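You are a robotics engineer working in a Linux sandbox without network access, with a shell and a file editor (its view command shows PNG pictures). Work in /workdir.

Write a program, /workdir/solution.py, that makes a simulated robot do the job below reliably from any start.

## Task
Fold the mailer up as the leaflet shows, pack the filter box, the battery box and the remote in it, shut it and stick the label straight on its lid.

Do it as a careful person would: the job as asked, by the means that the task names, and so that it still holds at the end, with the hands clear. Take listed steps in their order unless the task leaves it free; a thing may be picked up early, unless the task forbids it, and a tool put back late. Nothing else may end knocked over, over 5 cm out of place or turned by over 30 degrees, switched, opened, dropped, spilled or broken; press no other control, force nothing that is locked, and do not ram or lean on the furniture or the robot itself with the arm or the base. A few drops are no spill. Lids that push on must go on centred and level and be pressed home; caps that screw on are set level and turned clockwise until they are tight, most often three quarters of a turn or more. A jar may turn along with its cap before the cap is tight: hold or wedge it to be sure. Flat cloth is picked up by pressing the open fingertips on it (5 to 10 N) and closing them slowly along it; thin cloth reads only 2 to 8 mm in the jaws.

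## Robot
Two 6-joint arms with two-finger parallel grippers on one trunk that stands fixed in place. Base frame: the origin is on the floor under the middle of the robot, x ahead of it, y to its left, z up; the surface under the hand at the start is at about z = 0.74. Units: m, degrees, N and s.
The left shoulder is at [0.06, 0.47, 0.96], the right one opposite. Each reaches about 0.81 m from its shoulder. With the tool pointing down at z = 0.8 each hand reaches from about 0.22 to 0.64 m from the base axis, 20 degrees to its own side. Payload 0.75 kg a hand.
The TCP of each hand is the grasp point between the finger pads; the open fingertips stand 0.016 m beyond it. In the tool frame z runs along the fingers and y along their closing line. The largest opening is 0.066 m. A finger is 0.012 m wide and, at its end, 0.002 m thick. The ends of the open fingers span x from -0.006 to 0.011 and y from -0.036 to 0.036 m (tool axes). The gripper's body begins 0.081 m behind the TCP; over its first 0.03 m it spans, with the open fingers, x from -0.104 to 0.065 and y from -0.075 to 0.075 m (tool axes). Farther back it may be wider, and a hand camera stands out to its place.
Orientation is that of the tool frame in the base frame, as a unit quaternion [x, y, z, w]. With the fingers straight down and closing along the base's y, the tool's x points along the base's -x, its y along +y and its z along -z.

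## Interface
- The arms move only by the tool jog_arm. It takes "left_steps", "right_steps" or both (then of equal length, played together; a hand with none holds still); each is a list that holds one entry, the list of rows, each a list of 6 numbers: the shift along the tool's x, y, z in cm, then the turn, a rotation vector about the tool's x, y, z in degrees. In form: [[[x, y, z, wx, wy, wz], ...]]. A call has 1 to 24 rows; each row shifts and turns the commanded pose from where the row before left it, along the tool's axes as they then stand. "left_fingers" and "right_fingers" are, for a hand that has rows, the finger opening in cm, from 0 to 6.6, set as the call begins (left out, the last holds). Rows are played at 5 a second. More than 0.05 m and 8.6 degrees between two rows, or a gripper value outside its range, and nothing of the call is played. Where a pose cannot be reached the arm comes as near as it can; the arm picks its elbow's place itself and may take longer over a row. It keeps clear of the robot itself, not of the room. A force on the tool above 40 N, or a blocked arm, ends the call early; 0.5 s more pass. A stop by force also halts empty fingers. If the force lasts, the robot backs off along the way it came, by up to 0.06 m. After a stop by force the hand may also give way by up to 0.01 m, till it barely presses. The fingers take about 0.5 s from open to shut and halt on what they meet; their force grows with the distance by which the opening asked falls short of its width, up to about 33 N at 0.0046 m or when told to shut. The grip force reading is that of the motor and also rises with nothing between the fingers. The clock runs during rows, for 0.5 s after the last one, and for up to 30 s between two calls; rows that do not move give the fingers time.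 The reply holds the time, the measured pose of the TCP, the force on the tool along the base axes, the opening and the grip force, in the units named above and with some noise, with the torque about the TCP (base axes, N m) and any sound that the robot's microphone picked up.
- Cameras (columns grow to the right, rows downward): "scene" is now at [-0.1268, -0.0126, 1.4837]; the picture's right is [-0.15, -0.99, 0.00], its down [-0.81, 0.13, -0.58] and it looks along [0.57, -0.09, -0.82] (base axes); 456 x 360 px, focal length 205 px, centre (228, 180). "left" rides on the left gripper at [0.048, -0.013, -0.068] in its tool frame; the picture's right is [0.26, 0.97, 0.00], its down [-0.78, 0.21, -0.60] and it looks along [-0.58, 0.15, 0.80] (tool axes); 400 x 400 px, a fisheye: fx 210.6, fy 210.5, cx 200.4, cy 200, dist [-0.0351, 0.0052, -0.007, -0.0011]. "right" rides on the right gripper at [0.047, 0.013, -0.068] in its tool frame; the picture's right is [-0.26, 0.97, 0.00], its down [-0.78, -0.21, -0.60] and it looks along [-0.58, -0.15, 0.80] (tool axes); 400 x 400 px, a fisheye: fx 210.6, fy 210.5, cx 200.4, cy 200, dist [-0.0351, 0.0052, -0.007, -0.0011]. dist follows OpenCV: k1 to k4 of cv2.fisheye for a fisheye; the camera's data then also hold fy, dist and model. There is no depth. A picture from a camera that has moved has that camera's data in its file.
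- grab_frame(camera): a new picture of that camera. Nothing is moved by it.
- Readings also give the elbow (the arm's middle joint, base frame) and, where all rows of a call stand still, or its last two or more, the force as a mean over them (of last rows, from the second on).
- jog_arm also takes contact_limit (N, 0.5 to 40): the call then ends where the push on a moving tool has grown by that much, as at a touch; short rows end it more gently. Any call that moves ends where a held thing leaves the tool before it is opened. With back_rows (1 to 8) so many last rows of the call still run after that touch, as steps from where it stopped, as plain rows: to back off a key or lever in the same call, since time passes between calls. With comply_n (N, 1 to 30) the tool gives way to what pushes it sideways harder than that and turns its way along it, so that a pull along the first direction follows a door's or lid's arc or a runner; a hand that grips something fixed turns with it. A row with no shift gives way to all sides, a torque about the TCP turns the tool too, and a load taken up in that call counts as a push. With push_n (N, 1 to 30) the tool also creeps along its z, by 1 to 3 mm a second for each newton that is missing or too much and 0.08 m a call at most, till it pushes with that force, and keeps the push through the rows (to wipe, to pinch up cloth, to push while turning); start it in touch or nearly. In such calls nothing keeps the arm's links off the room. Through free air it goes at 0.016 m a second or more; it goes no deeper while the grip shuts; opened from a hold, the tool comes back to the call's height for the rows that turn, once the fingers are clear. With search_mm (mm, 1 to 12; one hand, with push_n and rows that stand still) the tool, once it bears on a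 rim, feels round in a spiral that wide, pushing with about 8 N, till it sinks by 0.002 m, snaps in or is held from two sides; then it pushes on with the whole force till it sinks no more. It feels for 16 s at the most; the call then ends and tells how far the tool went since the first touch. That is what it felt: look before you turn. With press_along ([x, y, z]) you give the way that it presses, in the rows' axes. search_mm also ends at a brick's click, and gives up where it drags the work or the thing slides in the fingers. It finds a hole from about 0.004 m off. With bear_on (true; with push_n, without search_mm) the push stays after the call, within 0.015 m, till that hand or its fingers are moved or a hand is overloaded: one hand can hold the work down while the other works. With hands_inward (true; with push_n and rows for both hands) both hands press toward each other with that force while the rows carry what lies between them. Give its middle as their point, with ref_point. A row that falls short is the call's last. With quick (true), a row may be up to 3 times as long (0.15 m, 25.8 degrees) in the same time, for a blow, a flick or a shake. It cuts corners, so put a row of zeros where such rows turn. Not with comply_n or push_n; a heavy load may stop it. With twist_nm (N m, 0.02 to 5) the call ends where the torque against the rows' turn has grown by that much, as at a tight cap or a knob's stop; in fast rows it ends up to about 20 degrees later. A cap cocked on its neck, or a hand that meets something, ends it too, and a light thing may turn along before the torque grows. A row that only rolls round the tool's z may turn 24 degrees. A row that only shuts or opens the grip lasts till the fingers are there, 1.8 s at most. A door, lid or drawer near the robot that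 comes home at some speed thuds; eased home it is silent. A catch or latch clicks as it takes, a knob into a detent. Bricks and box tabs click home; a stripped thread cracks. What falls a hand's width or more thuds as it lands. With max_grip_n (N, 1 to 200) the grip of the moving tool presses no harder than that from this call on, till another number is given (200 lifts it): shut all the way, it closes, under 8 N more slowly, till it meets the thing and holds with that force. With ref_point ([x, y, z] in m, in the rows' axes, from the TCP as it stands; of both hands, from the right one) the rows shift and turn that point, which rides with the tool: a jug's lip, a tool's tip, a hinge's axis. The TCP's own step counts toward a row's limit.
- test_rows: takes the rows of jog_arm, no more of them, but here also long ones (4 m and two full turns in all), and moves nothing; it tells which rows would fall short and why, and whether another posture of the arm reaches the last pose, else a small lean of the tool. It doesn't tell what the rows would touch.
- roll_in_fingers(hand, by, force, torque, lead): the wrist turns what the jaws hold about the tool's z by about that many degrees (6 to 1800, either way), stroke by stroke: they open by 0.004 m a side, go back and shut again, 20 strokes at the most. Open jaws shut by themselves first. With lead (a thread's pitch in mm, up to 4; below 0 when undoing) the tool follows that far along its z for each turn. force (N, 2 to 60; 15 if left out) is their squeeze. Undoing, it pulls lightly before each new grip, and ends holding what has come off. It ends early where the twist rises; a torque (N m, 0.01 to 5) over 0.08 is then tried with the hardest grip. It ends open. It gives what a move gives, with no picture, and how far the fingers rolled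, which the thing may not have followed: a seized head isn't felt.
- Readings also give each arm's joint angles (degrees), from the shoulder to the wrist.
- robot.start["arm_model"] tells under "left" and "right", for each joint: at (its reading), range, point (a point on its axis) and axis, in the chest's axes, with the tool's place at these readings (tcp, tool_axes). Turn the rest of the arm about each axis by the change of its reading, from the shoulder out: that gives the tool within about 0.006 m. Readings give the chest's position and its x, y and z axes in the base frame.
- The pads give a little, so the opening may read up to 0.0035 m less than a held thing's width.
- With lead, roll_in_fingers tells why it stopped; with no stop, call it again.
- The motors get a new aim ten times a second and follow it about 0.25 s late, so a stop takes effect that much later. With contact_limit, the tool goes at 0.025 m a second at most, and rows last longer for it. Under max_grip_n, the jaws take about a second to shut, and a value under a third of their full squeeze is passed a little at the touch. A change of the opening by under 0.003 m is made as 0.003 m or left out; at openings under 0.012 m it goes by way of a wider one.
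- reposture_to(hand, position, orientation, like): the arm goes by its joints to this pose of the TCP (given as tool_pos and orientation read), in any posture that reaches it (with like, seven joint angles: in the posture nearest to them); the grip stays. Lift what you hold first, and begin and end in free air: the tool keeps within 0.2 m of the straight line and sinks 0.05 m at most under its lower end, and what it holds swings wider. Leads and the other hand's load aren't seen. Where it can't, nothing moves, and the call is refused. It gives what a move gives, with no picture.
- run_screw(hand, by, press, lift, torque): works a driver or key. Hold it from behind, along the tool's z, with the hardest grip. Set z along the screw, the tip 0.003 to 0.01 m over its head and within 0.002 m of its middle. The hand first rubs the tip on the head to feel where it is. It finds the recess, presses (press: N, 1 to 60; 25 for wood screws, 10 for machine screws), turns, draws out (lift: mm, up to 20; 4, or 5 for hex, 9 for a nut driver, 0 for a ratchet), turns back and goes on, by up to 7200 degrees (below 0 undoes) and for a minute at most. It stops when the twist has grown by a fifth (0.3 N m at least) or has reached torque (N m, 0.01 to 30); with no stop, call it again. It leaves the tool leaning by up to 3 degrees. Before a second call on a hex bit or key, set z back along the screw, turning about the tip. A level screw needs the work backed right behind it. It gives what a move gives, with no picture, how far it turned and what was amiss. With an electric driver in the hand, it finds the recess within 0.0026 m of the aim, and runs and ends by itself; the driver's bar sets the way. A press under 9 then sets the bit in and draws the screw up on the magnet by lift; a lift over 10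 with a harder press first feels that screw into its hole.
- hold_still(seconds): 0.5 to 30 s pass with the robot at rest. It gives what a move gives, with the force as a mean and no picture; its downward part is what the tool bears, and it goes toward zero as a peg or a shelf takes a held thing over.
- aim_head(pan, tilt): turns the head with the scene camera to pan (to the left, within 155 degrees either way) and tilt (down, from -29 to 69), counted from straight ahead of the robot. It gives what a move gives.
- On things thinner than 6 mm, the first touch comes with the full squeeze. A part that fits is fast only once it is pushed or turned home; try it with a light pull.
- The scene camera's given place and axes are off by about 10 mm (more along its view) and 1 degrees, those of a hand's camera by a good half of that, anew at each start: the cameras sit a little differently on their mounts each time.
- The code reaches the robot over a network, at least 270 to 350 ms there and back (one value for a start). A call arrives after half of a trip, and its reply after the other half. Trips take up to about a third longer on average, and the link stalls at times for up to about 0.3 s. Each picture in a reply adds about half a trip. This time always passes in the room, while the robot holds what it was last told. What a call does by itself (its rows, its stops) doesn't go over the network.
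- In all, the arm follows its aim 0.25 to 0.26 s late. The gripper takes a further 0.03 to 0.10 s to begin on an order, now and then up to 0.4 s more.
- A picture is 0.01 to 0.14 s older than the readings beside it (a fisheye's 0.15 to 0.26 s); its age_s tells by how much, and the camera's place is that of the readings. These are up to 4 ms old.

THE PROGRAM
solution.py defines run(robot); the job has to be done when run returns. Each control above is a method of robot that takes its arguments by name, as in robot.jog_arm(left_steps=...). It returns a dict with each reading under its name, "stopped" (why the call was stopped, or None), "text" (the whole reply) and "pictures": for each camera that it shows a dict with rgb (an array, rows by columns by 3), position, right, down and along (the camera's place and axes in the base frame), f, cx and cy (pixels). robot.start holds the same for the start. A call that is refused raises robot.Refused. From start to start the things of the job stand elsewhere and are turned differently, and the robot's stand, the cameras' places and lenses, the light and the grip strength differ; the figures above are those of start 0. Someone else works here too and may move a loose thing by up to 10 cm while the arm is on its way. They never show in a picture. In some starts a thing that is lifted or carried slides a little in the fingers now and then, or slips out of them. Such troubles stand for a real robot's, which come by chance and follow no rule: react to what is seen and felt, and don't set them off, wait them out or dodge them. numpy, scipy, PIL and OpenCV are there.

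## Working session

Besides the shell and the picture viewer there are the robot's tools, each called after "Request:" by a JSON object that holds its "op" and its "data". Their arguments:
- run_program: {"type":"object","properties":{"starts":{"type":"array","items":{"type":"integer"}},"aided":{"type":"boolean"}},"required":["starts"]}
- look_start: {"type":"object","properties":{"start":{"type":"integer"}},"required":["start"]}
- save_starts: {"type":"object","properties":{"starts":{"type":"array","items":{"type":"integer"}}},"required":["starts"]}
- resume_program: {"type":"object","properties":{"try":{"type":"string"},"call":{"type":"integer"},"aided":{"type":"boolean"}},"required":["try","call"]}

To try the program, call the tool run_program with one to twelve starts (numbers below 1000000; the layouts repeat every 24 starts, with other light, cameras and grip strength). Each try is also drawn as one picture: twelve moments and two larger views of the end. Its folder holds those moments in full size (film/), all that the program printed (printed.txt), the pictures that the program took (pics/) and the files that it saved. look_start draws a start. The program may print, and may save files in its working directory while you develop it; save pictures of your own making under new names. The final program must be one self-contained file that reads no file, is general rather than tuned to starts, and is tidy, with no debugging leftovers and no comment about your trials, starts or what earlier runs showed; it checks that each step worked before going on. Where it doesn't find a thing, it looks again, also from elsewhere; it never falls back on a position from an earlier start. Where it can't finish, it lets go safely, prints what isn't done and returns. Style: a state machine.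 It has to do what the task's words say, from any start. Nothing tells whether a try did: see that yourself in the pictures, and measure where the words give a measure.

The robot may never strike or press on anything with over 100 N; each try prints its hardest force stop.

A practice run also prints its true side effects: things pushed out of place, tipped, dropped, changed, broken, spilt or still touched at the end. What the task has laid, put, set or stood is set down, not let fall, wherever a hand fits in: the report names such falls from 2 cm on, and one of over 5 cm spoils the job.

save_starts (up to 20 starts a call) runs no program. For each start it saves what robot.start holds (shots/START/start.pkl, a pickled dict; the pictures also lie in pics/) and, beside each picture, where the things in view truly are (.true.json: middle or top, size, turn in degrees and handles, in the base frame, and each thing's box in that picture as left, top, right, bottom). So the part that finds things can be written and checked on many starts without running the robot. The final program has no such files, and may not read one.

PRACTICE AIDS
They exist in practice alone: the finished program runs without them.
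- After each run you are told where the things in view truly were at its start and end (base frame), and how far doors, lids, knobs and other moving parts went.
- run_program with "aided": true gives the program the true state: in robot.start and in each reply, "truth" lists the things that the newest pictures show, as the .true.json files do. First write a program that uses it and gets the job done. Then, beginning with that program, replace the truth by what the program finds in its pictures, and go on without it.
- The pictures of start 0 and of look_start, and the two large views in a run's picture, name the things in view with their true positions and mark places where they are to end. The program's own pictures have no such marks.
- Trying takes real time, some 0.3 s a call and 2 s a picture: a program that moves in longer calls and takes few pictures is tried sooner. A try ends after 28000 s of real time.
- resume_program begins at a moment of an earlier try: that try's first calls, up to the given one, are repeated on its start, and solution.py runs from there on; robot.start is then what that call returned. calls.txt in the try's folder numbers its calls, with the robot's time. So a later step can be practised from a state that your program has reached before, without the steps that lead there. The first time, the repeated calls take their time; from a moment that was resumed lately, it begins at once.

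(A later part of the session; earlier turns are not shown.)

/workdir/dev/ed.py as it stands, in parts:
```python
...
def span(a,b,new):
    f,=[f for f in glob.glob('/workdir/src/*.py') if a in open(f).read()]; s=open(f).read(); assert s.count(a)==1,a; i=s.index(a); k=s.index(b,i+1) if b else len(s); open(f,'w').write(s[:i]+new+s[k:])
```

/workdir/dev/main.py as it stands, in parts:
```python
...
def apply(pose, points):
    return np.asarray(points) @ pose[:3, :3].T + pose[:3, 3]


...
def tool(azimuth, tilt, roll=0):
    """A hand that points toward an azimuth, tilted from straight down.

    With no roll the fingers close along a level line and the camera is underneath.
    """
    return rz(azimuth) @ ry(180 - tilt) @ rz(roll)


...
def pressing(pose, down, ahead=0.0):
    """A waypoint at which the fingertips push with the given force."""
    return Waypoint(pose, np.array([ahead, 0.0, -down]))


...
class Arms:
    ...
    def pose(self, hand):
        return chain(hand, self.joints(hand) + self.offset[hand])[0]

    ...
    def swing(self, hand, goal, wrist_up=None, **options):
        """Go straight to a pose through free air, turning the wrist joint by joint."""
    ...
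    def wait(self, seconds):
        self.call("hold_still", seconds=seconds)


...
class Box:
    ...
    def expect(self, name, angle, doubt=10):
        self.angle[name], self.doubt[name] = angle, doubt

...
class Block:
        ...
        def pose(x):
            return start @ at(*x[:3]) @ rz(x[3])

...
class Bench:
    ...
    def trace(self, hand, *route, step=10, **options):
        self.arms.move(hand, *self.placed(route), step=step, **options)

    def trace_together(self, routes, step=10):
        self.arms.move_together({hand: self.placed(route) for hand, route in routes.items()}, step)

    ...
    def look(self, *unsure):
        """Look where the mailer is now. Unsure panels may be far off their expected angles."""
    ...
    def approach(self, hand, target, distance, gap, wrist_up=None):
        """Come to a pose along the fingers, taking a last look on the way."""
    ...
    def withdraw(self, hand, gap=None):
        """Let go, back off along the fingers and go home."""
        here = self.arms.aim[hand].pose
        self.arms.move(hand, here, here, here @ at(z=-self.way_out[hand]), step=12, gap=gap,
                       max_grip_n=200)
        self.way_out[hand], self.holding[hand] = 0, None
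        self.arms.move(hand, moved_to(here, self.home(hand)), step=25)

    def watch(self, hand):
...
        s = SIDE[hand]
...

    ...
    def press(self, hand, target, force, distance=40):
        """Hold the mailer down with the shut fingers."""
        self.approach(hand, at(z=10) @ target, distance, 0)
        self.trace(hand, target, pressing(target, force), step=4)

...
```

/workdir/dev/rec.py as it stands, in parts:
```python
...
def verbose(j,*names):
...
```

View /workdir/viz/a.png

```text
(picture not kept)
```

```bash
cd /workdir; dev/ed <<'E'
span('''    def watch(self, hand):''','''    def pinch''','''    def watch(self, hand):
        """From home, bring the hand's camera to where it overlooks the mailer."""
        s = SIDE[hand]
        x, y = np.clip(self.box.pose[:2, 3], (360, -130), (400, 60))
        self.arms.swing(hand, at(x + 30, y + 215 * s, 930) @ tool(-105 * s, 50), gap=OPEN)

''')
E
dev/mr 61,2,94 <<'E'
verbose(j,'body'); self=j
y = 50
presser = at(32, y - 12, 2.5) @ tool(-90, 45, -90)
turn = tool(78, 40, 90)
def behind(angle, radius, offset): return at(*apply(at(-WALL_X, y) @ ry(angle), (-radius, 0, -offset))) @ turn
def over(angle): return behind(angle, 45, 2.5 + 4 * sin(angle))
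def P(): print('     ',TRUTH['mailer']['centre'],TRUTH['mailer']['yaw'])
self.press(LEFT, presser, 14, 60)
self.approach(RIGHT, at(-124, y, 30) @ turn, 60, 0)
self.trace(RIGHT, at(-122, y, 4) @ turn); P()
for angles in ((17,23),(29,35),(41,47),(53,59,65),(71,77,83,89,95)):
    self.trace_together({LEFT: [pressing(presser, 14, -3) for _ in angles], RIGHT: [pressing(at(-3, 0, -15) @ behind(angle, 62, 0), 0, 5 * cos(angle)) for angle in angles]}, step=5); P()
for a in (105,125,135,145,155): self.trace(RIGHT, over(a), step=6); P()
E
```

```text
(no output)
```

Request:
{"op": "resume_program", "data": {"try": "061_start2", "call": 94, "aided": true}}

```text
start 2: the program ran to its end; ended at 243 s after 48 calls; force stops 0; side effects: spares mailer is still touched; picture: runs/062_start2/film.png
truly, at the start (base frame, m): mailer middle [0.347, 0.01, 0.741], turned -69.0 degrees; filter box middle [0.444, 0.343, 0.756], turned 108.0 degrees; mailer inside top [0.351, 0.011, 0.743], turned -69.0 degrees; battery box middle [0.368, 0.319, 0.756], turned 115.0 degrees; remote middle [0.518, 0.367, 0.756], turned 102.0 degrees; label middle [0.389, -0.322, 0.815], turned -76.0 degrees; order board middle [0.449, 0.345, 0.744], turned 108.0 degrees; mailer left lid wing middle [0.465, 0.162, 0.741], turned to 0.0 degrees (shut 90.0, open 0.0); mailer left back ear middle [0.385, 0.139, 0.741], turned to 0.0 degrees (shut 90.0, open 0.0); mailer front wall middle [0.27, -0.02, 0.741], turned to 0.0 degrees (shut 90.0, open 0.0); mailer left inner wall middle [0.28, 0.186, 0.741], turned to -0.0 degrees (shut 90.0, open 0.0); mailer left front ear middle [0.233, 0.081, 0.741], turned to -0.0 degrees (shut 90.0, open 0.0); mailer left wall top middle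 [0.292, 0.154, 0.741], turned to -0.0 degrees (shut 90.0, open 0.0); mailer right front ear middle [0.309, -0.12, 0.741], turned to -0.0 degrees (shut 90.0, open 0.0); mailer left outer wall middle [0.304, 0.122, 0.741], turned to -0.0 degrees (shut 90.0, open 0.0); mailer right outer wall middle [0.39, -0.102, 0.741], turned to -0.0 degrees (shut 90.0, open 0.0)
truly, at the end (base frame, m): mailer middle [0.404, -0.015, 0.741], turned -84.0 degrees; filter box middle [0.444, 0.343, 0.756], turned 108.0 degrees; mailer inside top [0.408, -0.015, 0.743], turned -84.0 degrees; battery box middle [0.368, 0.319, 0.756], turned 115.0 degrees; remote middle [0.518, 0.367, 0.756], turned 102.0 degrees; label middle [0.389, -0.322, 0.815], turned -76.0 degrees; mailer front wall middle [0.324, -0.023, 0.753], turned to 21.4 degrees (shut 90.0, open 0.0); mailer left outer wall middle [0.392, 0.104, 0.742], turned to 0.0 degrees (shut 90.0, open 0.0); mailer back wall middle [0.487, -0.007, 0.741], turned to -0.0 degrees (shut 90.0, open 0.0); mailer left front ear middle [0.314, 0.084, 0.753], turned to 0.6 degrees (shut 90.0, open 0.0); mailer left back ear middle [0.474, 0.1, 0.742], turned to 0.6 degrees (shut 90.0, open 0.0); mailer left wall top middle [0.388, 0.139, 0.742], turned to 0.0 degrees (shut 90.0, open 0.0); mailer left inner wall middle [0.385, 0.173, 0.742], turned to -0.0 degrees (shut 90.0, open 0.0); mailer right front ear middle [0.335, -0.13, 0.752], turned to -0.1 degrees (shut 90.0, open 0.0); mailer lid middle [0.568, 0.001, 0.742], turned to 0.0 degrees (shut 90.0, open 0.0); mailer left lid wing middle [0.557, 0.101, 0.742], turned to 0.9 degrees (shut 90.0, open 0.0)
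truly, parts that move: mailer left lid wing turns from 90 (shut) to 0 (open) degrees: 0 at the start, 0 to 0.9 on the way, 0.9 at the end; mailer left back ear turns from 90 (shut) to 0 (open) degrees: 0 at the start, 0 to 0.6 on the way, 0.6 at the end; mailer front wall turns from 90 (shut) to 0 (open) degrees: 0 at the start, 0 to 47.1 on the way, 21.4 at the end; mailer left inner wall turns from 90 (shut) to 0 (open) degrees: -0 at the start, -0 to -0 on the way, -0 at the end; mailer left front ear turns from 90 (shut) to 0 (open) degrees: -0 at the start, -0 to 0.6 on the way, 0.6 at the end; mailer left wall top turns from 90 (shut) to 0 (open) degrees: -0 at the start, -0 to -0 on the way, 0 at the end; mailer right front ear turns from 90 (shut) to 0 (open) degrees: -0 at the start, -0.1 to -0 on the way, -0.1 at the end; mailer left outer wall turns from 90 (shut) to 0 (open) degrees: -0 at the start, -0 to 0.5 on the way, 0 at the end
```

```bash
cd /workdir; dev/o | sed 's/ tilt 0//' | cut -c1-200
```

```text
## 062_start2
2 press/approach (393,-18,5) a97 e(7,-1,0) front=19
4  .body:12 l[32 39 1] d[-0.4 0.6 -1.4] g0.0
7 approach (393,-17,5) a97 e(7,0,0)
9  .body:14 r[-123 49 3] d[-1.1 -1.4 -1.3] g0.0
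      [0.386, -0.017, 0.741] -85.0
11  .body:16 l[34 40 1] d[ 1.4 2. -1. ] g0.0 r[-114 50 10] d[-2.8 -0.6 0.9] g0.0 front=25
      [0.393, -0.015, 0.741] -84.0
13  .body:16 l[28 37 2] d[-4.1 -1. -0.7] g0.0 r[-101 48 22] d[ 4.5 -1.8 1.8] g0.0 front=21
      [0.403, -0.015, 0.741] -84.0
15  .body:16 l[28 37 2] d[-3.8 -1. -1. ] g0.0 r[-92 47 31] d[ 5.5 -2.6 0.3] g0.0
      [0.404, -0.015, 0.741] -84.0
17  .body:16 l[28 37 1] d[-3.6 -1.3 -1.1] g0.0 r[-78 48 41] d[ 2.7 -1.7 0.1] g0.0
      [0.404, -0.015, 0.741] -84.0
19  .body:16 l[29 37 1] d[-3.3 -1.2 -1.1] g0.0 r[-51 50 44] d[-1.8 0.1 -2.3] g0.0
      [0.404, -0.015, 0.741] -84.0
21  .body:17 r[-47 50 43] d[-1.5 0. -1.9] g0.0
      [0.404, -0.015, 0.741] -84.0
23  .body:17 r[-31 49 38] d[-0.7 -1. -1.7] g0.0
      [0.404, -0.015, 0.741] -84.0
25  .body:17 r[-24 49 33] d[-0.7 -1.5 -2.5] g0.0
      [0.404, -0.015, 0.741] -84.0
27  .body:17 r[-18 50 28] d[-0.8 -0.4 -1.8] g0.0
      [0.404, -0.015, 0.741] -84.0
29  .body:17 r[-13 50 21] d[-0.6 -0.5 -1.6] g0.0
      [0.404, -0.015, 0.741] -84.0
== end call 142 t242
```

```bash
cd /workdir; dev/mr 61,2,94 <<'E'
verbose(j,'body'); self=j
presser = at(15, 45, 2.5) @ tool(-90, 45, -90)
turn = rx(8) @ tool(0, 12, 90)
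def pushing(angle):
    radius, height = (61.5, 16) if angle < 78 else (45.5, 0)
    return at(*apply(at(-WALL_X, -30) @ ry(angle), (-radius, 0, -HALF_CARD))) @ turn @ at(0, OPEN / 2, height)
def P(): print('     ',TRUTH['mailer']['centre'],TRUTH['mailer']['yaw'])
self.press(LEFT, presser, 20, 60)
a=self.box.angle['front']
self.approach(RIGHT, at(-6)@pushing(a), 60, OPEN)
for angles in ((a,25,30,35),(41,47,53,59,65),(71,77,83,89,95),(105,115,125,135)):
    self.trace(RIGHT,*[pressing(pushing(u),0,3*sin(u+30)) for u in angles], step=5); P()
for a,N in ((142,3),(150,3),(150,6),(150,9),(150,12)): self.trace(RIGHT, pressing(pushing(a),N), step=6); P()
self.arms.wait(6)
self.trace(RIGHT,*map(pushing,range(140,69,-10)))
for h in HANDS: self.withdraw(h); self.watch(h)
self.box.expect("front", 84)
for side in SIDE: self.box.expect(f"{side} front ear", -15)
self.look('front')
E
```

```text
(no output)
```

Request:
{"op": "resume_program", "data": {"try": "061_start2", "call": 94, "aided": true}}

```text
start 2: the program ran to its end; ended at 276 s after 56 calls; force stops 0; side effects: none; picture: runs/063_start2/film.png
truly, at the start (base frame, m): mailer middle [0.347, 0.01, 0.741], turned -69.0 degrees; filter box middle [0.444, 0.343, 0.756], turned 108.0 degrees; mailer inside top [0.351, 0.011, 0.743], turned -69.0 degrees; battery box middle [0.368, 0.319, 0.756], turned 115.0 degrees; remote middle [0.518, 0.367, 0.756], turned 102.0 degrees; label middle [0.389, -0.322, 0.815], turned -76.0 degrees; order board middle [0.449, 0.345, 0.744], turned 108.0 degrees; mailer left lid wing middle [0.465, 0.162, 0.741], turned to 0.0 degrees (shut 90.0, open 0.0); mailer left back ear middle [0.385, 0.139, 0.741], turned to 0.0 degrees (shut 90.0, open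 0.0); mailer front wall middle [0.27, -0.02, 0.741], turned to 0.0 degrees (shut 90.0, open 0.0); mailer left inner wall middle [0.28, 0.186, 0.741], turned to -0.0 degrees (shut 90.0, open 0.0); mailer left front ear middle [0.233, 0.081, 0.741], turned to -0.0 degrees (shut 90.0, open 0.0); mailer left wall top middle [0.292, 0.154, 0.741], turned to -0.0 degrees (shut 90.0, open 0.0); mailer right front ear middle [0.309, -0.12, 0.741], turned to -0.0 degrees (shut 90.0, open 0.0); mailer left outer wall middle [0.304, 0.122, 0.741], turned to -0.0 degrees (shut 90.0, open 0.0); mailer right outer wall middle [0.39, -0.102, 0.741], turned to -0.0 degrees (shut 90.0, open 0.0)
truly, at the end (base frame, m): mailer middle [0.389, -0.016, 0.742], turned -83.0 degrees; filter box middle [0.444, 0.343, 0.756], turned 108.0 degrees; mailer inside top [0.393, -0.016, 0.743], turned -83.0 degrees; battery box middle [0.368, 0.319, 0.756], turned 115.0 degrees; remote middle [0.518, 0.367, 0.756], turned 102.0 degrees; label middle [0.389, -0.322, 0.815], turned -76.0 degrees; label feeder middle [0.436, -0.311, 0.777], turned -76.0 degrees; mailer right inner wall middle [0.413, -0.204, 0.742], turned to 0.1 degrees (shut 90.0, open 0.0); mailer left inner wall middle [0.365, 0.171, 0.742], turned to -0.0 degrees (shut 90.0, open 0.0); mailer right wall top middle [0.408, -0.17, 0.742], turned to 0.2 degrees (shut 90.0, open 0.0); mailer right front ear middle [0.347, -0.13, 0.771], turned to -1.1 degrees (shut 90.0, open 0.0); mailer left wall top middle [0.369, 0.137, 0.742], turned to 0.0 degrees (shut 90.0, open 0.0); mailer right outer wall middle [0.404, -0.135, 0.742], turned to 0.0 degrees (shut 90.0, open 0.0); mailer left back ear middle [0.456, 0.101, 0.742],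 turned to 0.6 degrees (shut 90.0, open 0.0); mailer left outer wall middle [0.373, 0.103, 0.742], turned to 0.0 degrees (shut 90.0, open 0.0); mailer left front ear middle [0.317, 0.083, 0.771], turned to -8.2 degrees (shut 90.0, open 0.0)
truly, parts that move: mailer left lid wing turns from 90 (shut) to 0 (open) degrees: 0 at the start, 0 to 0.9 on the way, 0.9 at the end; mailer left back ear turns from 90 (shut) to 0 (open) degrees: 0 at the start, 0 to 0.6 on the way, 0.6 at the end; mailer front wall turns from 90 (shut) to 0 (open) degrees: 0 at the start, 0 to 139.3 on the way, 82.8 at the end; mailer left inner wall turns from 90 (shut) to 0 (open) degrees: -0 at the start, -0 to -0 on the way, -0 at the end; mailer left front ear turns from 90 (shut) to 0 (open) degrees: -0 at the start, -19.6 to 0.6 on the way, -8.2 at the end; mailer left wall top turns from 90 (shut) to 0 (open) degrees: -0 at the start, -0 to -0 on the way, 0 at the end; mailer right front ear turns from 90 (shut) to 0 (open) degrees: -0 at the start, -9 to -0 on the way, -1.1 at the end; mailer left outer wall turns from 90 (shut) to 0 (open) degrees: -0 at the start, -0 to 0.5 on the way, 0 at the end
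```

```bash
cd /workdir; dev/o | sed 's/ tilt 0//' | cut -c1-200
```

```text
## 063_start2
2 press/approach (393,-18,5) a97 e(7,-1,0) front=19
4  .body:12 l[15 46 1] d[-0.1 0.5 -1.5] g0.0
7 approach (391,-17,5) a96 e(5,0,0)
9  .body:16 r[-68 -30 23] d[-1.2 -1.2 -2.4] g66.1 front=33
      [0.386, -0.017, 0.741] -85.0
11  .body:16 r[-47 -29 43] d[-3.6 -0.9 -3. ] g66.1 front=60
      [0.386, -0.017, 0.741] -85.0
13  .body:16 r[-20 -29 51] d[-3.1 1.3 -1.2] g66.1 front=92
      [0.386, -0.017, 0.741] -85.0
15  .body:16 r[ 9 -29 40] d[-2.8 1.3 0.3] g66.1 front=132
      [0.386, -0.017, 0.741] -85.0
17  .body:17 r[ 12 -29 39] d[-4. 1.7 2.9] g66.1 front=135 lfe=-8
      [0.387, -0.017, 0.741] -84.0
19  .body:17 r[ 16 -28 38] d[-3.9 2.4 6.8] g66.1 front=138 lfe=-15 rfe=-6
      [0.388, -0.016, 0.741] -83.0
21  .body:17 r[ 17 -28 37] d[-2.9 2.5 6.4] g66.1 lfe=-17
      [0.388, -0.016, 0.741] -83.0
23  .body:17 r[ 17 -28 37] d[-2.7 2.2 6.3] g66.1 rfe=-8
      [0.388, -0.016, 0.741] -83.0
25  .body:17 r[ 17 -29 37] d[-2.6 2.2 6.2] g66.1
      [0.388, -0.016, 0.741] -83.0
27  .body:19 r[-38 -28 47] d[ 0.2 0.5 -1.4] g66.1 front=83 lfe=-8 rfe=-1
30  (395,-16,7) a96 e(6,-0,-0) front=83 lfe=-8
== end call 150 t274
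```

```bash
cd /workdir; ls; ls dev src; wc -l src/*.py
```

```text
dev
pics
runs
shots
solution.py
src
start0
tools
viz
dev:
__pycache__
armfit.py
bot.py
build
cam.py
carve.py
coll.py
dry.py
dry2.py
ed
ed.py
fingerfit.py
fric.py
fric2.py
fric3.py
fric4.py
kin.py
lay.py
mailer.py
main.py
mk
mq
mr
o
off.py
outline0.py
outline1.py
py
rec.py
room.py
show.py
steps.py

src:
1_geometry.py
2_arms.py
3_mailer.py
4_vision.py
5_things.py
6_bench.py
7_job.py
  113 src/1_geometry.py
  271 src/2_arms.py
  112 src/3_mailer.py
  396 src/4_vision.py
   99 src/5_things.py
  137 src/6_bench.py
  219 src/7_job.py
 1347 total
```

```bash
cd /workdir; cat src/1_geometry.py src/2_arms.py
```

```text
"""Fold a mailer box, pack three things in it, shut it and stick a label on its lid.

Lengths are in mm, angles in degrees and forces in N. A pose is a 4 x 4 matrix, and the pose
of a hand is that of the point midway between its fingertips.
"""
import itertools
import math
import re
from collections import Counter, namedtuple
from functools import lru_cache

import cv2
import numpy as np
from numpy.linalg import inv, norm
from scipy.spatial import ConvexHull
from scipy.spatial.transform import Rotation

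# ---------------------------------------------------------------------------------------------
# Geometry
# ---------------------------------------------------------------------------------------------

LEFT, RIGHT = HANDS = ("left", "right")
SIDE = {LEFT: 1, RIGHT: -1}
OTHER = {LEFT: RIGHT, RIGHT: LEFT}
TABLE_Z = 740.0


def cos(angle):
    return math.cos(math.radians(angle))


def sin(angle):
    return math.sin(math.radians(angle))


def at(x=0.0, y=0.0, z=0.0):
    return np.array([[1, 0, 0, x], [0, 1, 0, y], [0, 0, 1, z], [0, 0, 0, 1.0]])


def rx(angle):
    c, s = cos(angle), sin(angle)
    return np.array([[1, 0, 0, 0], [0, c, -s, 0], [0, s, c, 0], [0, 0, 0, 1]])


def ry(angle):
    c, s = cos(angle), sin(angle)
    return np.array([[c, 0, s, 0], [0, 1, 0, 0], [-s, 0, c, 0], [0, 0, 0, 1]])


def rz(angle):
    c, s = cos(angle), sin(angle)
    return np.array([[c, -s, 0, 0], [s, c, 0, 0], [0, 0, 1, 0], [0, 0, 0, 1]])


def motion(six):
    """The pose given by a shift and a rotation vector."""
    pose = at(*six[:3])
    pose[:3, :3] = cv2.Rodrigues(np.radians(np.asarray(six[3:], float)))[0]
    return pose


def difference(start, end):
    """The shift and rotation vector that lead from one pose to another, in the first's axes."""
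    step = inv(start) @ end
    return np.r_[step[:3, 3], np.degrees(Rotation.from_matrix(step[:3, :3]).as_rotvec())]


def about(point, turn):
    return at(*point) @ turn @ inv(at(*point))


def apply(pose, points):
    return np.asarray(points) @ pose[:3, :3].T + pose[:3, 3]


def moved_to(pose, point):
    """The pose with its orientation kept and its origin at the point."""
    return at(*(point - pose[:3, 3])) @ pose


def heading(pose):
    return math.degrees(math.atan2(pose[1, 0], pose[0, 0]))


def unit(vectors):
    return vectors / (norm(vectors, axis=-1, keepdims=True) + 1e-12)


def dot(a, b):
    return (a * b).sum(-1)


def grid(*axes):
    return np.array(list(itertools.product(*axes)), float)


def tool(azimuth, tilt, roll=0):
    """A hand that points toward an azimuth, tilted from straight down.

    With no roll the fingers close along a level line and the camera is underneath.
    """
    return rz(azimuth) @ ry(180 - tilt) @ rz(roll)


class Trouble(Exception):
    """A step did not go as it should."""


def require(condition, complaint):
    if not condition:
        raise Trouble(complaint)


# ---------------------------------------------------------------------------------------------
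# Arms
# ---------------------------------------------------------------------------------------------

UPPER_ARM, FOREARM = 305.8, 300.0
TCP_TO_TIP = at(3, 0, 16)
WRIST_TO_TIP = ry(90) @ at(z=199.8) @ TCP_TO_TIP
JOINT_MIN = np.array([-170, -100, 38, -168, -100, -168])
JOINT_MAX = np.array([170, 67, 170, 168, 120, 168])
FRICTION = np.array([0.16, 0.4, 0.28, 0.14, 0.2, 0.18])      # degrees that a joint trails its aim
FRICTION_PER_NM = np.array([0, 0.1, 0.05, 0, 0, 0])
SAG_PER_NM = np.array([0.3, 0.17, 0.1, 0.5, 0.3, 0.5])
OPEN = 66

Waypoint = namedtuple("Waypoint", "pose force joints", defaults=(np.zeros(3), None))


def pressing(pose, down, ahead=0.0):
    """A waypoint at which the fingertips push with the given force."""
    return Waypoint(pose, np.array([ahead, 0.0, -down]))


def shoulder(hand):
    return np.array([60.0, 470.0 * SIDE[hand], 960.0])


def chain(hand, q):
    """The hand's pose, the joints' axes and a point on each axis."""
    s = -SIDE[hand]
    upper = at(*shoulder(hand)) @ rz(s * q[0]) @ ry(q[1] - 78.77)
    fore = upper @ at(UPPER_ARM) @ ry(q[2] - 11.23)
    wrist = fore @ at(FOREARM) @ rx(s * q[3]) @ ry(q[4])
    axes = np.array([(0, 0, s), upper[:3, 1], upper[:3, 1], s * fore[:3, 0], wrist[:3, 1],
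                     s * wrist[:3, 0]])
    points = np.array([link[:3, 3] for link in (upper, upper, fore, wrist, wrist, wrist)])
    return wrist @ rx(s * q[5]) @ WRIST_TO_TIP, axes, points


def postures(hand, pose):
    """The joint angles that reach a pose, with the wrist bent down and with it bent up."""
    s = -SIDE[hand]
    wrist = pose @ inv(WRIST_TO_TIP)
    line = wrist[:3, 3] - shoulder(hand)
    reach = min(norm(line), UPPER_ARM + FOREARM - 1)
    azimuth = math.degrees(math.atan2(line[1], line[0]))
    rise = math.asin(line[2] / norm(line))
    excess = UPPER_ARM ** 2 - FOREARM ** 2
    upper = math.degrees(rise + math.acos((reach ** 2 + excess) / (2 * UPPER_ARM * reach)))
    fore = math.degrees(rise - math.acos((reach ** 2 - excess) / (2 * FOREARM * reach)))
    m = inv(rz(azimuth) @ ry(-fore)) @ wrist
    return [np.r_[s * azimuth, 78.77 - upper, 11.23 + upper - fore,
                  np.degrees([s * math.atan2(bend * m[1, 0], -bend * m[2, 0]),
                              bend * math.acos(np.clip(m[0, 0], -1, 1)),
                              s * math.atan2(bend * m[0, 1], bend * m[0, 2])])]
            for bend in (1, -1)]


def follow(hand, start, goal):
    """Joint angles near `start` that reach the goal; at a joint's limit its turn gives way."""
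    q = np.array(start, float)
    limited = np.zeros(6, bool)
    for _ in range(12):
        pose, axes, points = chain(hand, q)
        limited |= (q < JOINT_MIN) | (q > JOINT_MAX)
        limit = np.where(q - JOINT_MIN < JOINT_MAX - q, JOINT_MIN, JOINT_MAX)
        slopes = np.vstack([0.3 * np.cross(axes, pose[:3, 3] - points).T, axes.T,
                            0.08 * np.eye(6), np.diag(100.0 * limited)])
        errors = np.r_[0.3 * np.degrees(goal[:3, 3] - pose[:3, 3]),
                       pose[:3, :3] @ difference(pose, goal)[3:],
                       0.08 * (start - q), 100.0 * limited * (limit - q)]
        step = np.linalg.lstsq(slopes, errors, rcond=None)[0]
        q += step * min(1, 15 / (abs(step).max() + 1e-9))
        if abs(step).max() < 0.003:
            break
    return q


def torques(hand, q, force=(0, 0, 0)):
    """The joint torques (N m) of the arm's weight, and those that a push of the tips takes."""
    pose, axes, points = chain(hand, q)
    root, elbow, wrist = points[1:4]
    masses = ((1, 0.8, root + 0.68 * (elbow - root)), (2, 0.32, elbow + 0.35 * (wrist - elbow)),
              (3, 0.41, elbow + 0.84 * (wrist - elbow)), (4, 0.11, wrist + 47 * pose[:3, 2]),
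              (5, 0.65, wrist + 100 * pose[:3, 2] - 10 * pose[:3, 0]))
    moments = sum(mass * (centre - points) * (np.arange(6) <= link)[:, None]
                  for link, mass, centre in masses)
    return (dot(axes, np.cross(moments, (0, 0, -9.81))) / 1000,
            dot(axes, np.cross(pose[:3, 3] - points, force)) / 1000)


@lru_cache(maxsize=None)
def hand_parts(gap):
    """Convex hulls round the fingers, their rail, the camera, the bracket and the wrist."""
    fingers = [np.vstack([grid((-width, width), (s * gap / 2, s * (gap / 2 + thickness)), (z,))
                          for width, thickness, z in ((6, 2, 0), (26, 27, -62), (20, 27, -96))])
               for s in (1, -1)]
    body = [grid((-27, 21), (-77, 77), (-96, -126)), grid((21, 62), (-22, 22), (-88, -121)),
            grid((-118, -27), (-24, 24), (-106, -166)), grid((-33, 27), (-30, 30), (-126, -231))]
    return [ConvexHull(corners) for corners in fingers + body]


def rows_between(start, end, step):
    """How many rows it takes to go smoothly from one waypoint to the next."""
    change = difference(start.pose, end.pose)
    return 1 + int(max(norm(change[:3]) / step, norm(change[3:]) / 5,
                       norm(end.force - start.force) / 3))


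class Arms:
    """Moves the fingertips along paths, making up for the joints' offsets, sag and friction."""

    def __init__(self, robot):
        self.robot = robot
        self.reading = robot.start
        self.clicks = 0
        self.offset = {hand: np.zeros(6) for hand in HANDS}
        self.drift = {hand: np.zeros(6) for hand in HANDS}
        self.effort = {hand: np.zeros(6) for hand in HANDS}
        self.commanded = {}
        self.aim = {}
        for hand in HANDS:
            self.settle(hand)

    def call(self, name, **arguments):
        try:
            reply = getattr(self.robot, name)(**arguments)
        except self.robot.Refused as refusal:
            raise Trouble(f"{name} was refused: {refusal}") from refusal
        self.clicks += bool(re.search("heard.*click", reply.get("text", "")))
        if "left_tool_pos" in reply:
            self.reading = reply
        return reply

    def joints(self, hand):
        """The joint angles as read, sharpened by the finer reading of the tool's position."""
        q = np.delete(self.reading[hand + "_joint angles"], 2)
        pose, axes, points = chain(hand, q)
        tcp = (pose @ inv(TCP_TO_TIP))[:3, 3]
        slopes = np.radians(np.cross(axes, tcp - points).T)
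        return q + np.linalg.pinv(slopes) @ (1000 * np.array(self.reading[hand + "_tool_pos"]) - tcp)

    def pose(self, hand):
        return chain(hand, self.joints(hand) + self.offset[hand])[0]

    def gap(self, hand):
        return 1000 * self.reading[hand + "_finger_gap"]

    def reposture(self, hand, q):
        tcp = chain(hand, q)[0] @ inv(TCP_TO_TIP)
        self.call("reposture_to", hand=hand, position=(tcp[:3, 3] / 1000).tolist(),
                  orientation=Rotation.from_matrix(tcp[:3, :3]).as_quat().tolist(),
                  like=np.insert(q, 2, 0).tolist())
        self.commanded[hand] = tcp

    def settle(self, hand):
        """Command the hand to stay where it is, which makes its commanded pose known."""
        q = self.joints(hand)
        self.aim[hand] = Waypoint(self.pose(hand))
        try:
            self.reposture(hand, q - SAG_PER_NM * torques(hand, q)[0])
        except Trouble:
            self.commanded[hand] = chain(hand, q)[0] @ inv(TCP_TO_TIP)

    def joint_commands(self, hand, path):
        """What the soft joints have to be told so that the hand follows the waypoints."""
        commands = []
        previous = self.joints(hand)
        for waypoint in path:
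            q = waypoint.joints
            if q is None:
                q = follow(hand, previous + self.offset[hand], waypoint.pose)
            q = q - self.offset[hand]
            weight, effort = torques(hand, q, waypoint.force)
            travel = q - previous + 0.05 * (effort - self.effort[hand])
            self.effort[hand] = effort
            self.drift[hand] = np.clip(self.drift[hand] + travel / 0.03, -1, 1)
            load = weight - effort
            lead = self.drift[hand] * (FRICTION + FRICTION_PER_NM * abs(load)) - SAG_PER_NM * load
            if not commands:
                commands.append(previous + lead)
            commands.append(q + lead)
            previous = q
        return commands

    def tcp_commands(self, paths):
        """The TCP's commanded poses, one a row, with rows added wherever a joint turns fast."""
        commands = {hand: self.joint_commands(hand, path) for hand, path in paths.items()}
        counts = 1 + np.max([[max(abs(b - a).max() / 10,
                                  norm(difference(chain(hand, a)[0], chain(hand, b)[0])[3:]) / 6)
                              for a, b in zip(qs, qs[1:])]
                             for hand, qs in commands.items()], axis=0).astype(int)
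        poses = {}
        for hand, qs in commands.items():
            legs = [np.linspace(a, b, n + 1)[1:] for a, b, n in zip(qs, qs[1:], counts)]
            poses[hand] = [chain(hand, q)[0] @ inv(TCP_TO_TIP) for q in np.vstack([qs[0], *legs])]
        return poses

    def play(self, paths, gap=None, **options):
        """Play equally long lists of waypoints, one list for each hand that moves."""
        remaining = self.tcp_commands(paths)
        while any(remaining.values()):
            arguments = dict(options)
            for hand, poses in remaining.items():
                stretch = [self.commanded[hand]] + poses[:24]
                rows = np.array([difference(a, b) for a, b in zip(stretch, stretch[1:])])
                arguments[hand + "_steps"] = [(rows / (10, 10, 10, 1, 1, 1)).tolist()]
                if gap is not None:
                    arguments[hand + "_fingers"] = min(float(gap), OPEN) / 10
            reply = self.call("jog_arm", **arguments)
            self.commanded.update({hand: poses[:24][-1] for hand, poses in remaining.items()})
            played = 24
            if reply["stopped"] or "out of reach" in reply["text"]:
                for hand in paths:
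                    self.settle(hand)
                slipped = re.search(r"stopped in row (\d+).*left the tool", reply["text"])
                require(slipped, f"an arm was stopped: {reply['stopped'] or 'out of reach'}")
                played = max(int(slipped.group(1)) - 2, 1)
            remaining = {hand: poses[played:] for hand, poses in remaining.items()}
        self.aim.update({hand: path[-1]._replace(joints=None) for hand, path in paths.items()})

    def move_together(self, routes, step=20, **options):
        """Go straight from pose to pose, `step` mm a row; the hands reach each pose together."""
        paths = {hand: [] for hand in routes}
        starts = [self.aim[hand] for hand in routes]
        for goals in zip(*routes.values()):
            ends = [goal if isinstance(goal, Waypoint) else Waypoint(goal) for goal in goals]
            count = max(rows_between(start, end, step) for start, end in zip(starts, ends))
            for hand, start, end in zip(routes, starts, ends):
                change = difference(start.pose, end.pose)
                paths[hand] += [Waypoint(start.pose @ motion(share * change),
                                         start.force + share * (end.force - start.force))
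                                for share in np.linspace(0, 1, count + 1)[1:]]
            starts = ends
        self.play(paths, **options)

    def move(self, hand, *route, **options):
        self.move_together({hand: route}, **options)

    def fingers(self, hand, gap, force=200):
        """Set the fingers' gap with the hand at rest, and return the gap that they reach."""
        rows = 3 if force == 200 else 7
        self.play({hand: [self.aim[hand]] * rows}, gap=gap, max_grip_n=force)
        return self.gap(hand)

    def swing(self, hand, goal, wrist_up=None, **options):
        """Go straight to a pose through free air, turning the wrist joint by joint."""
        down, up = postures(hand, goal)
        if wrist_up is None:
            wrist_up = abs(down[3]) > 125 or abs(down[5]) > 170
        first, last = self.joints(hand) + self.offset[hand], up if wrist_up else down
        if first[4] * last[4] < 0:
            self.reposture(hand, last - self.offset[hand])
            self.play({hand: [Waypoint(goal)]}, **options)
            return
        start = self.aim[hand]
        count = max(int(abs(last - first).max() / 6) + 1, rows_between(start, Waypoint(goal), 25))
        path = []
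        for q, tip in zip(np.linspace(first, last, count + 1)[1:],
                          np.linspace(start.pose[:3, 3], goal[:3, 3], count + 1)[1:]):
            for _ in range(4):
                pose, axes, points = chain(hand, q)
                slopes = np.cross(axes, pose[:3, 3] - points)[:3].T
                q[:3] += np.degrees(np.linalg.solve(slopes, tip - pose[:3, 3]))
                q[2] = max(q[2], 30)
            path.append(Waypoint(chain(hand, q)[0], joints=q))
        self.play({hand: path}, **options)

    def wait(self, seconds):
        self.call("hold_still", seconds=seconds)
```

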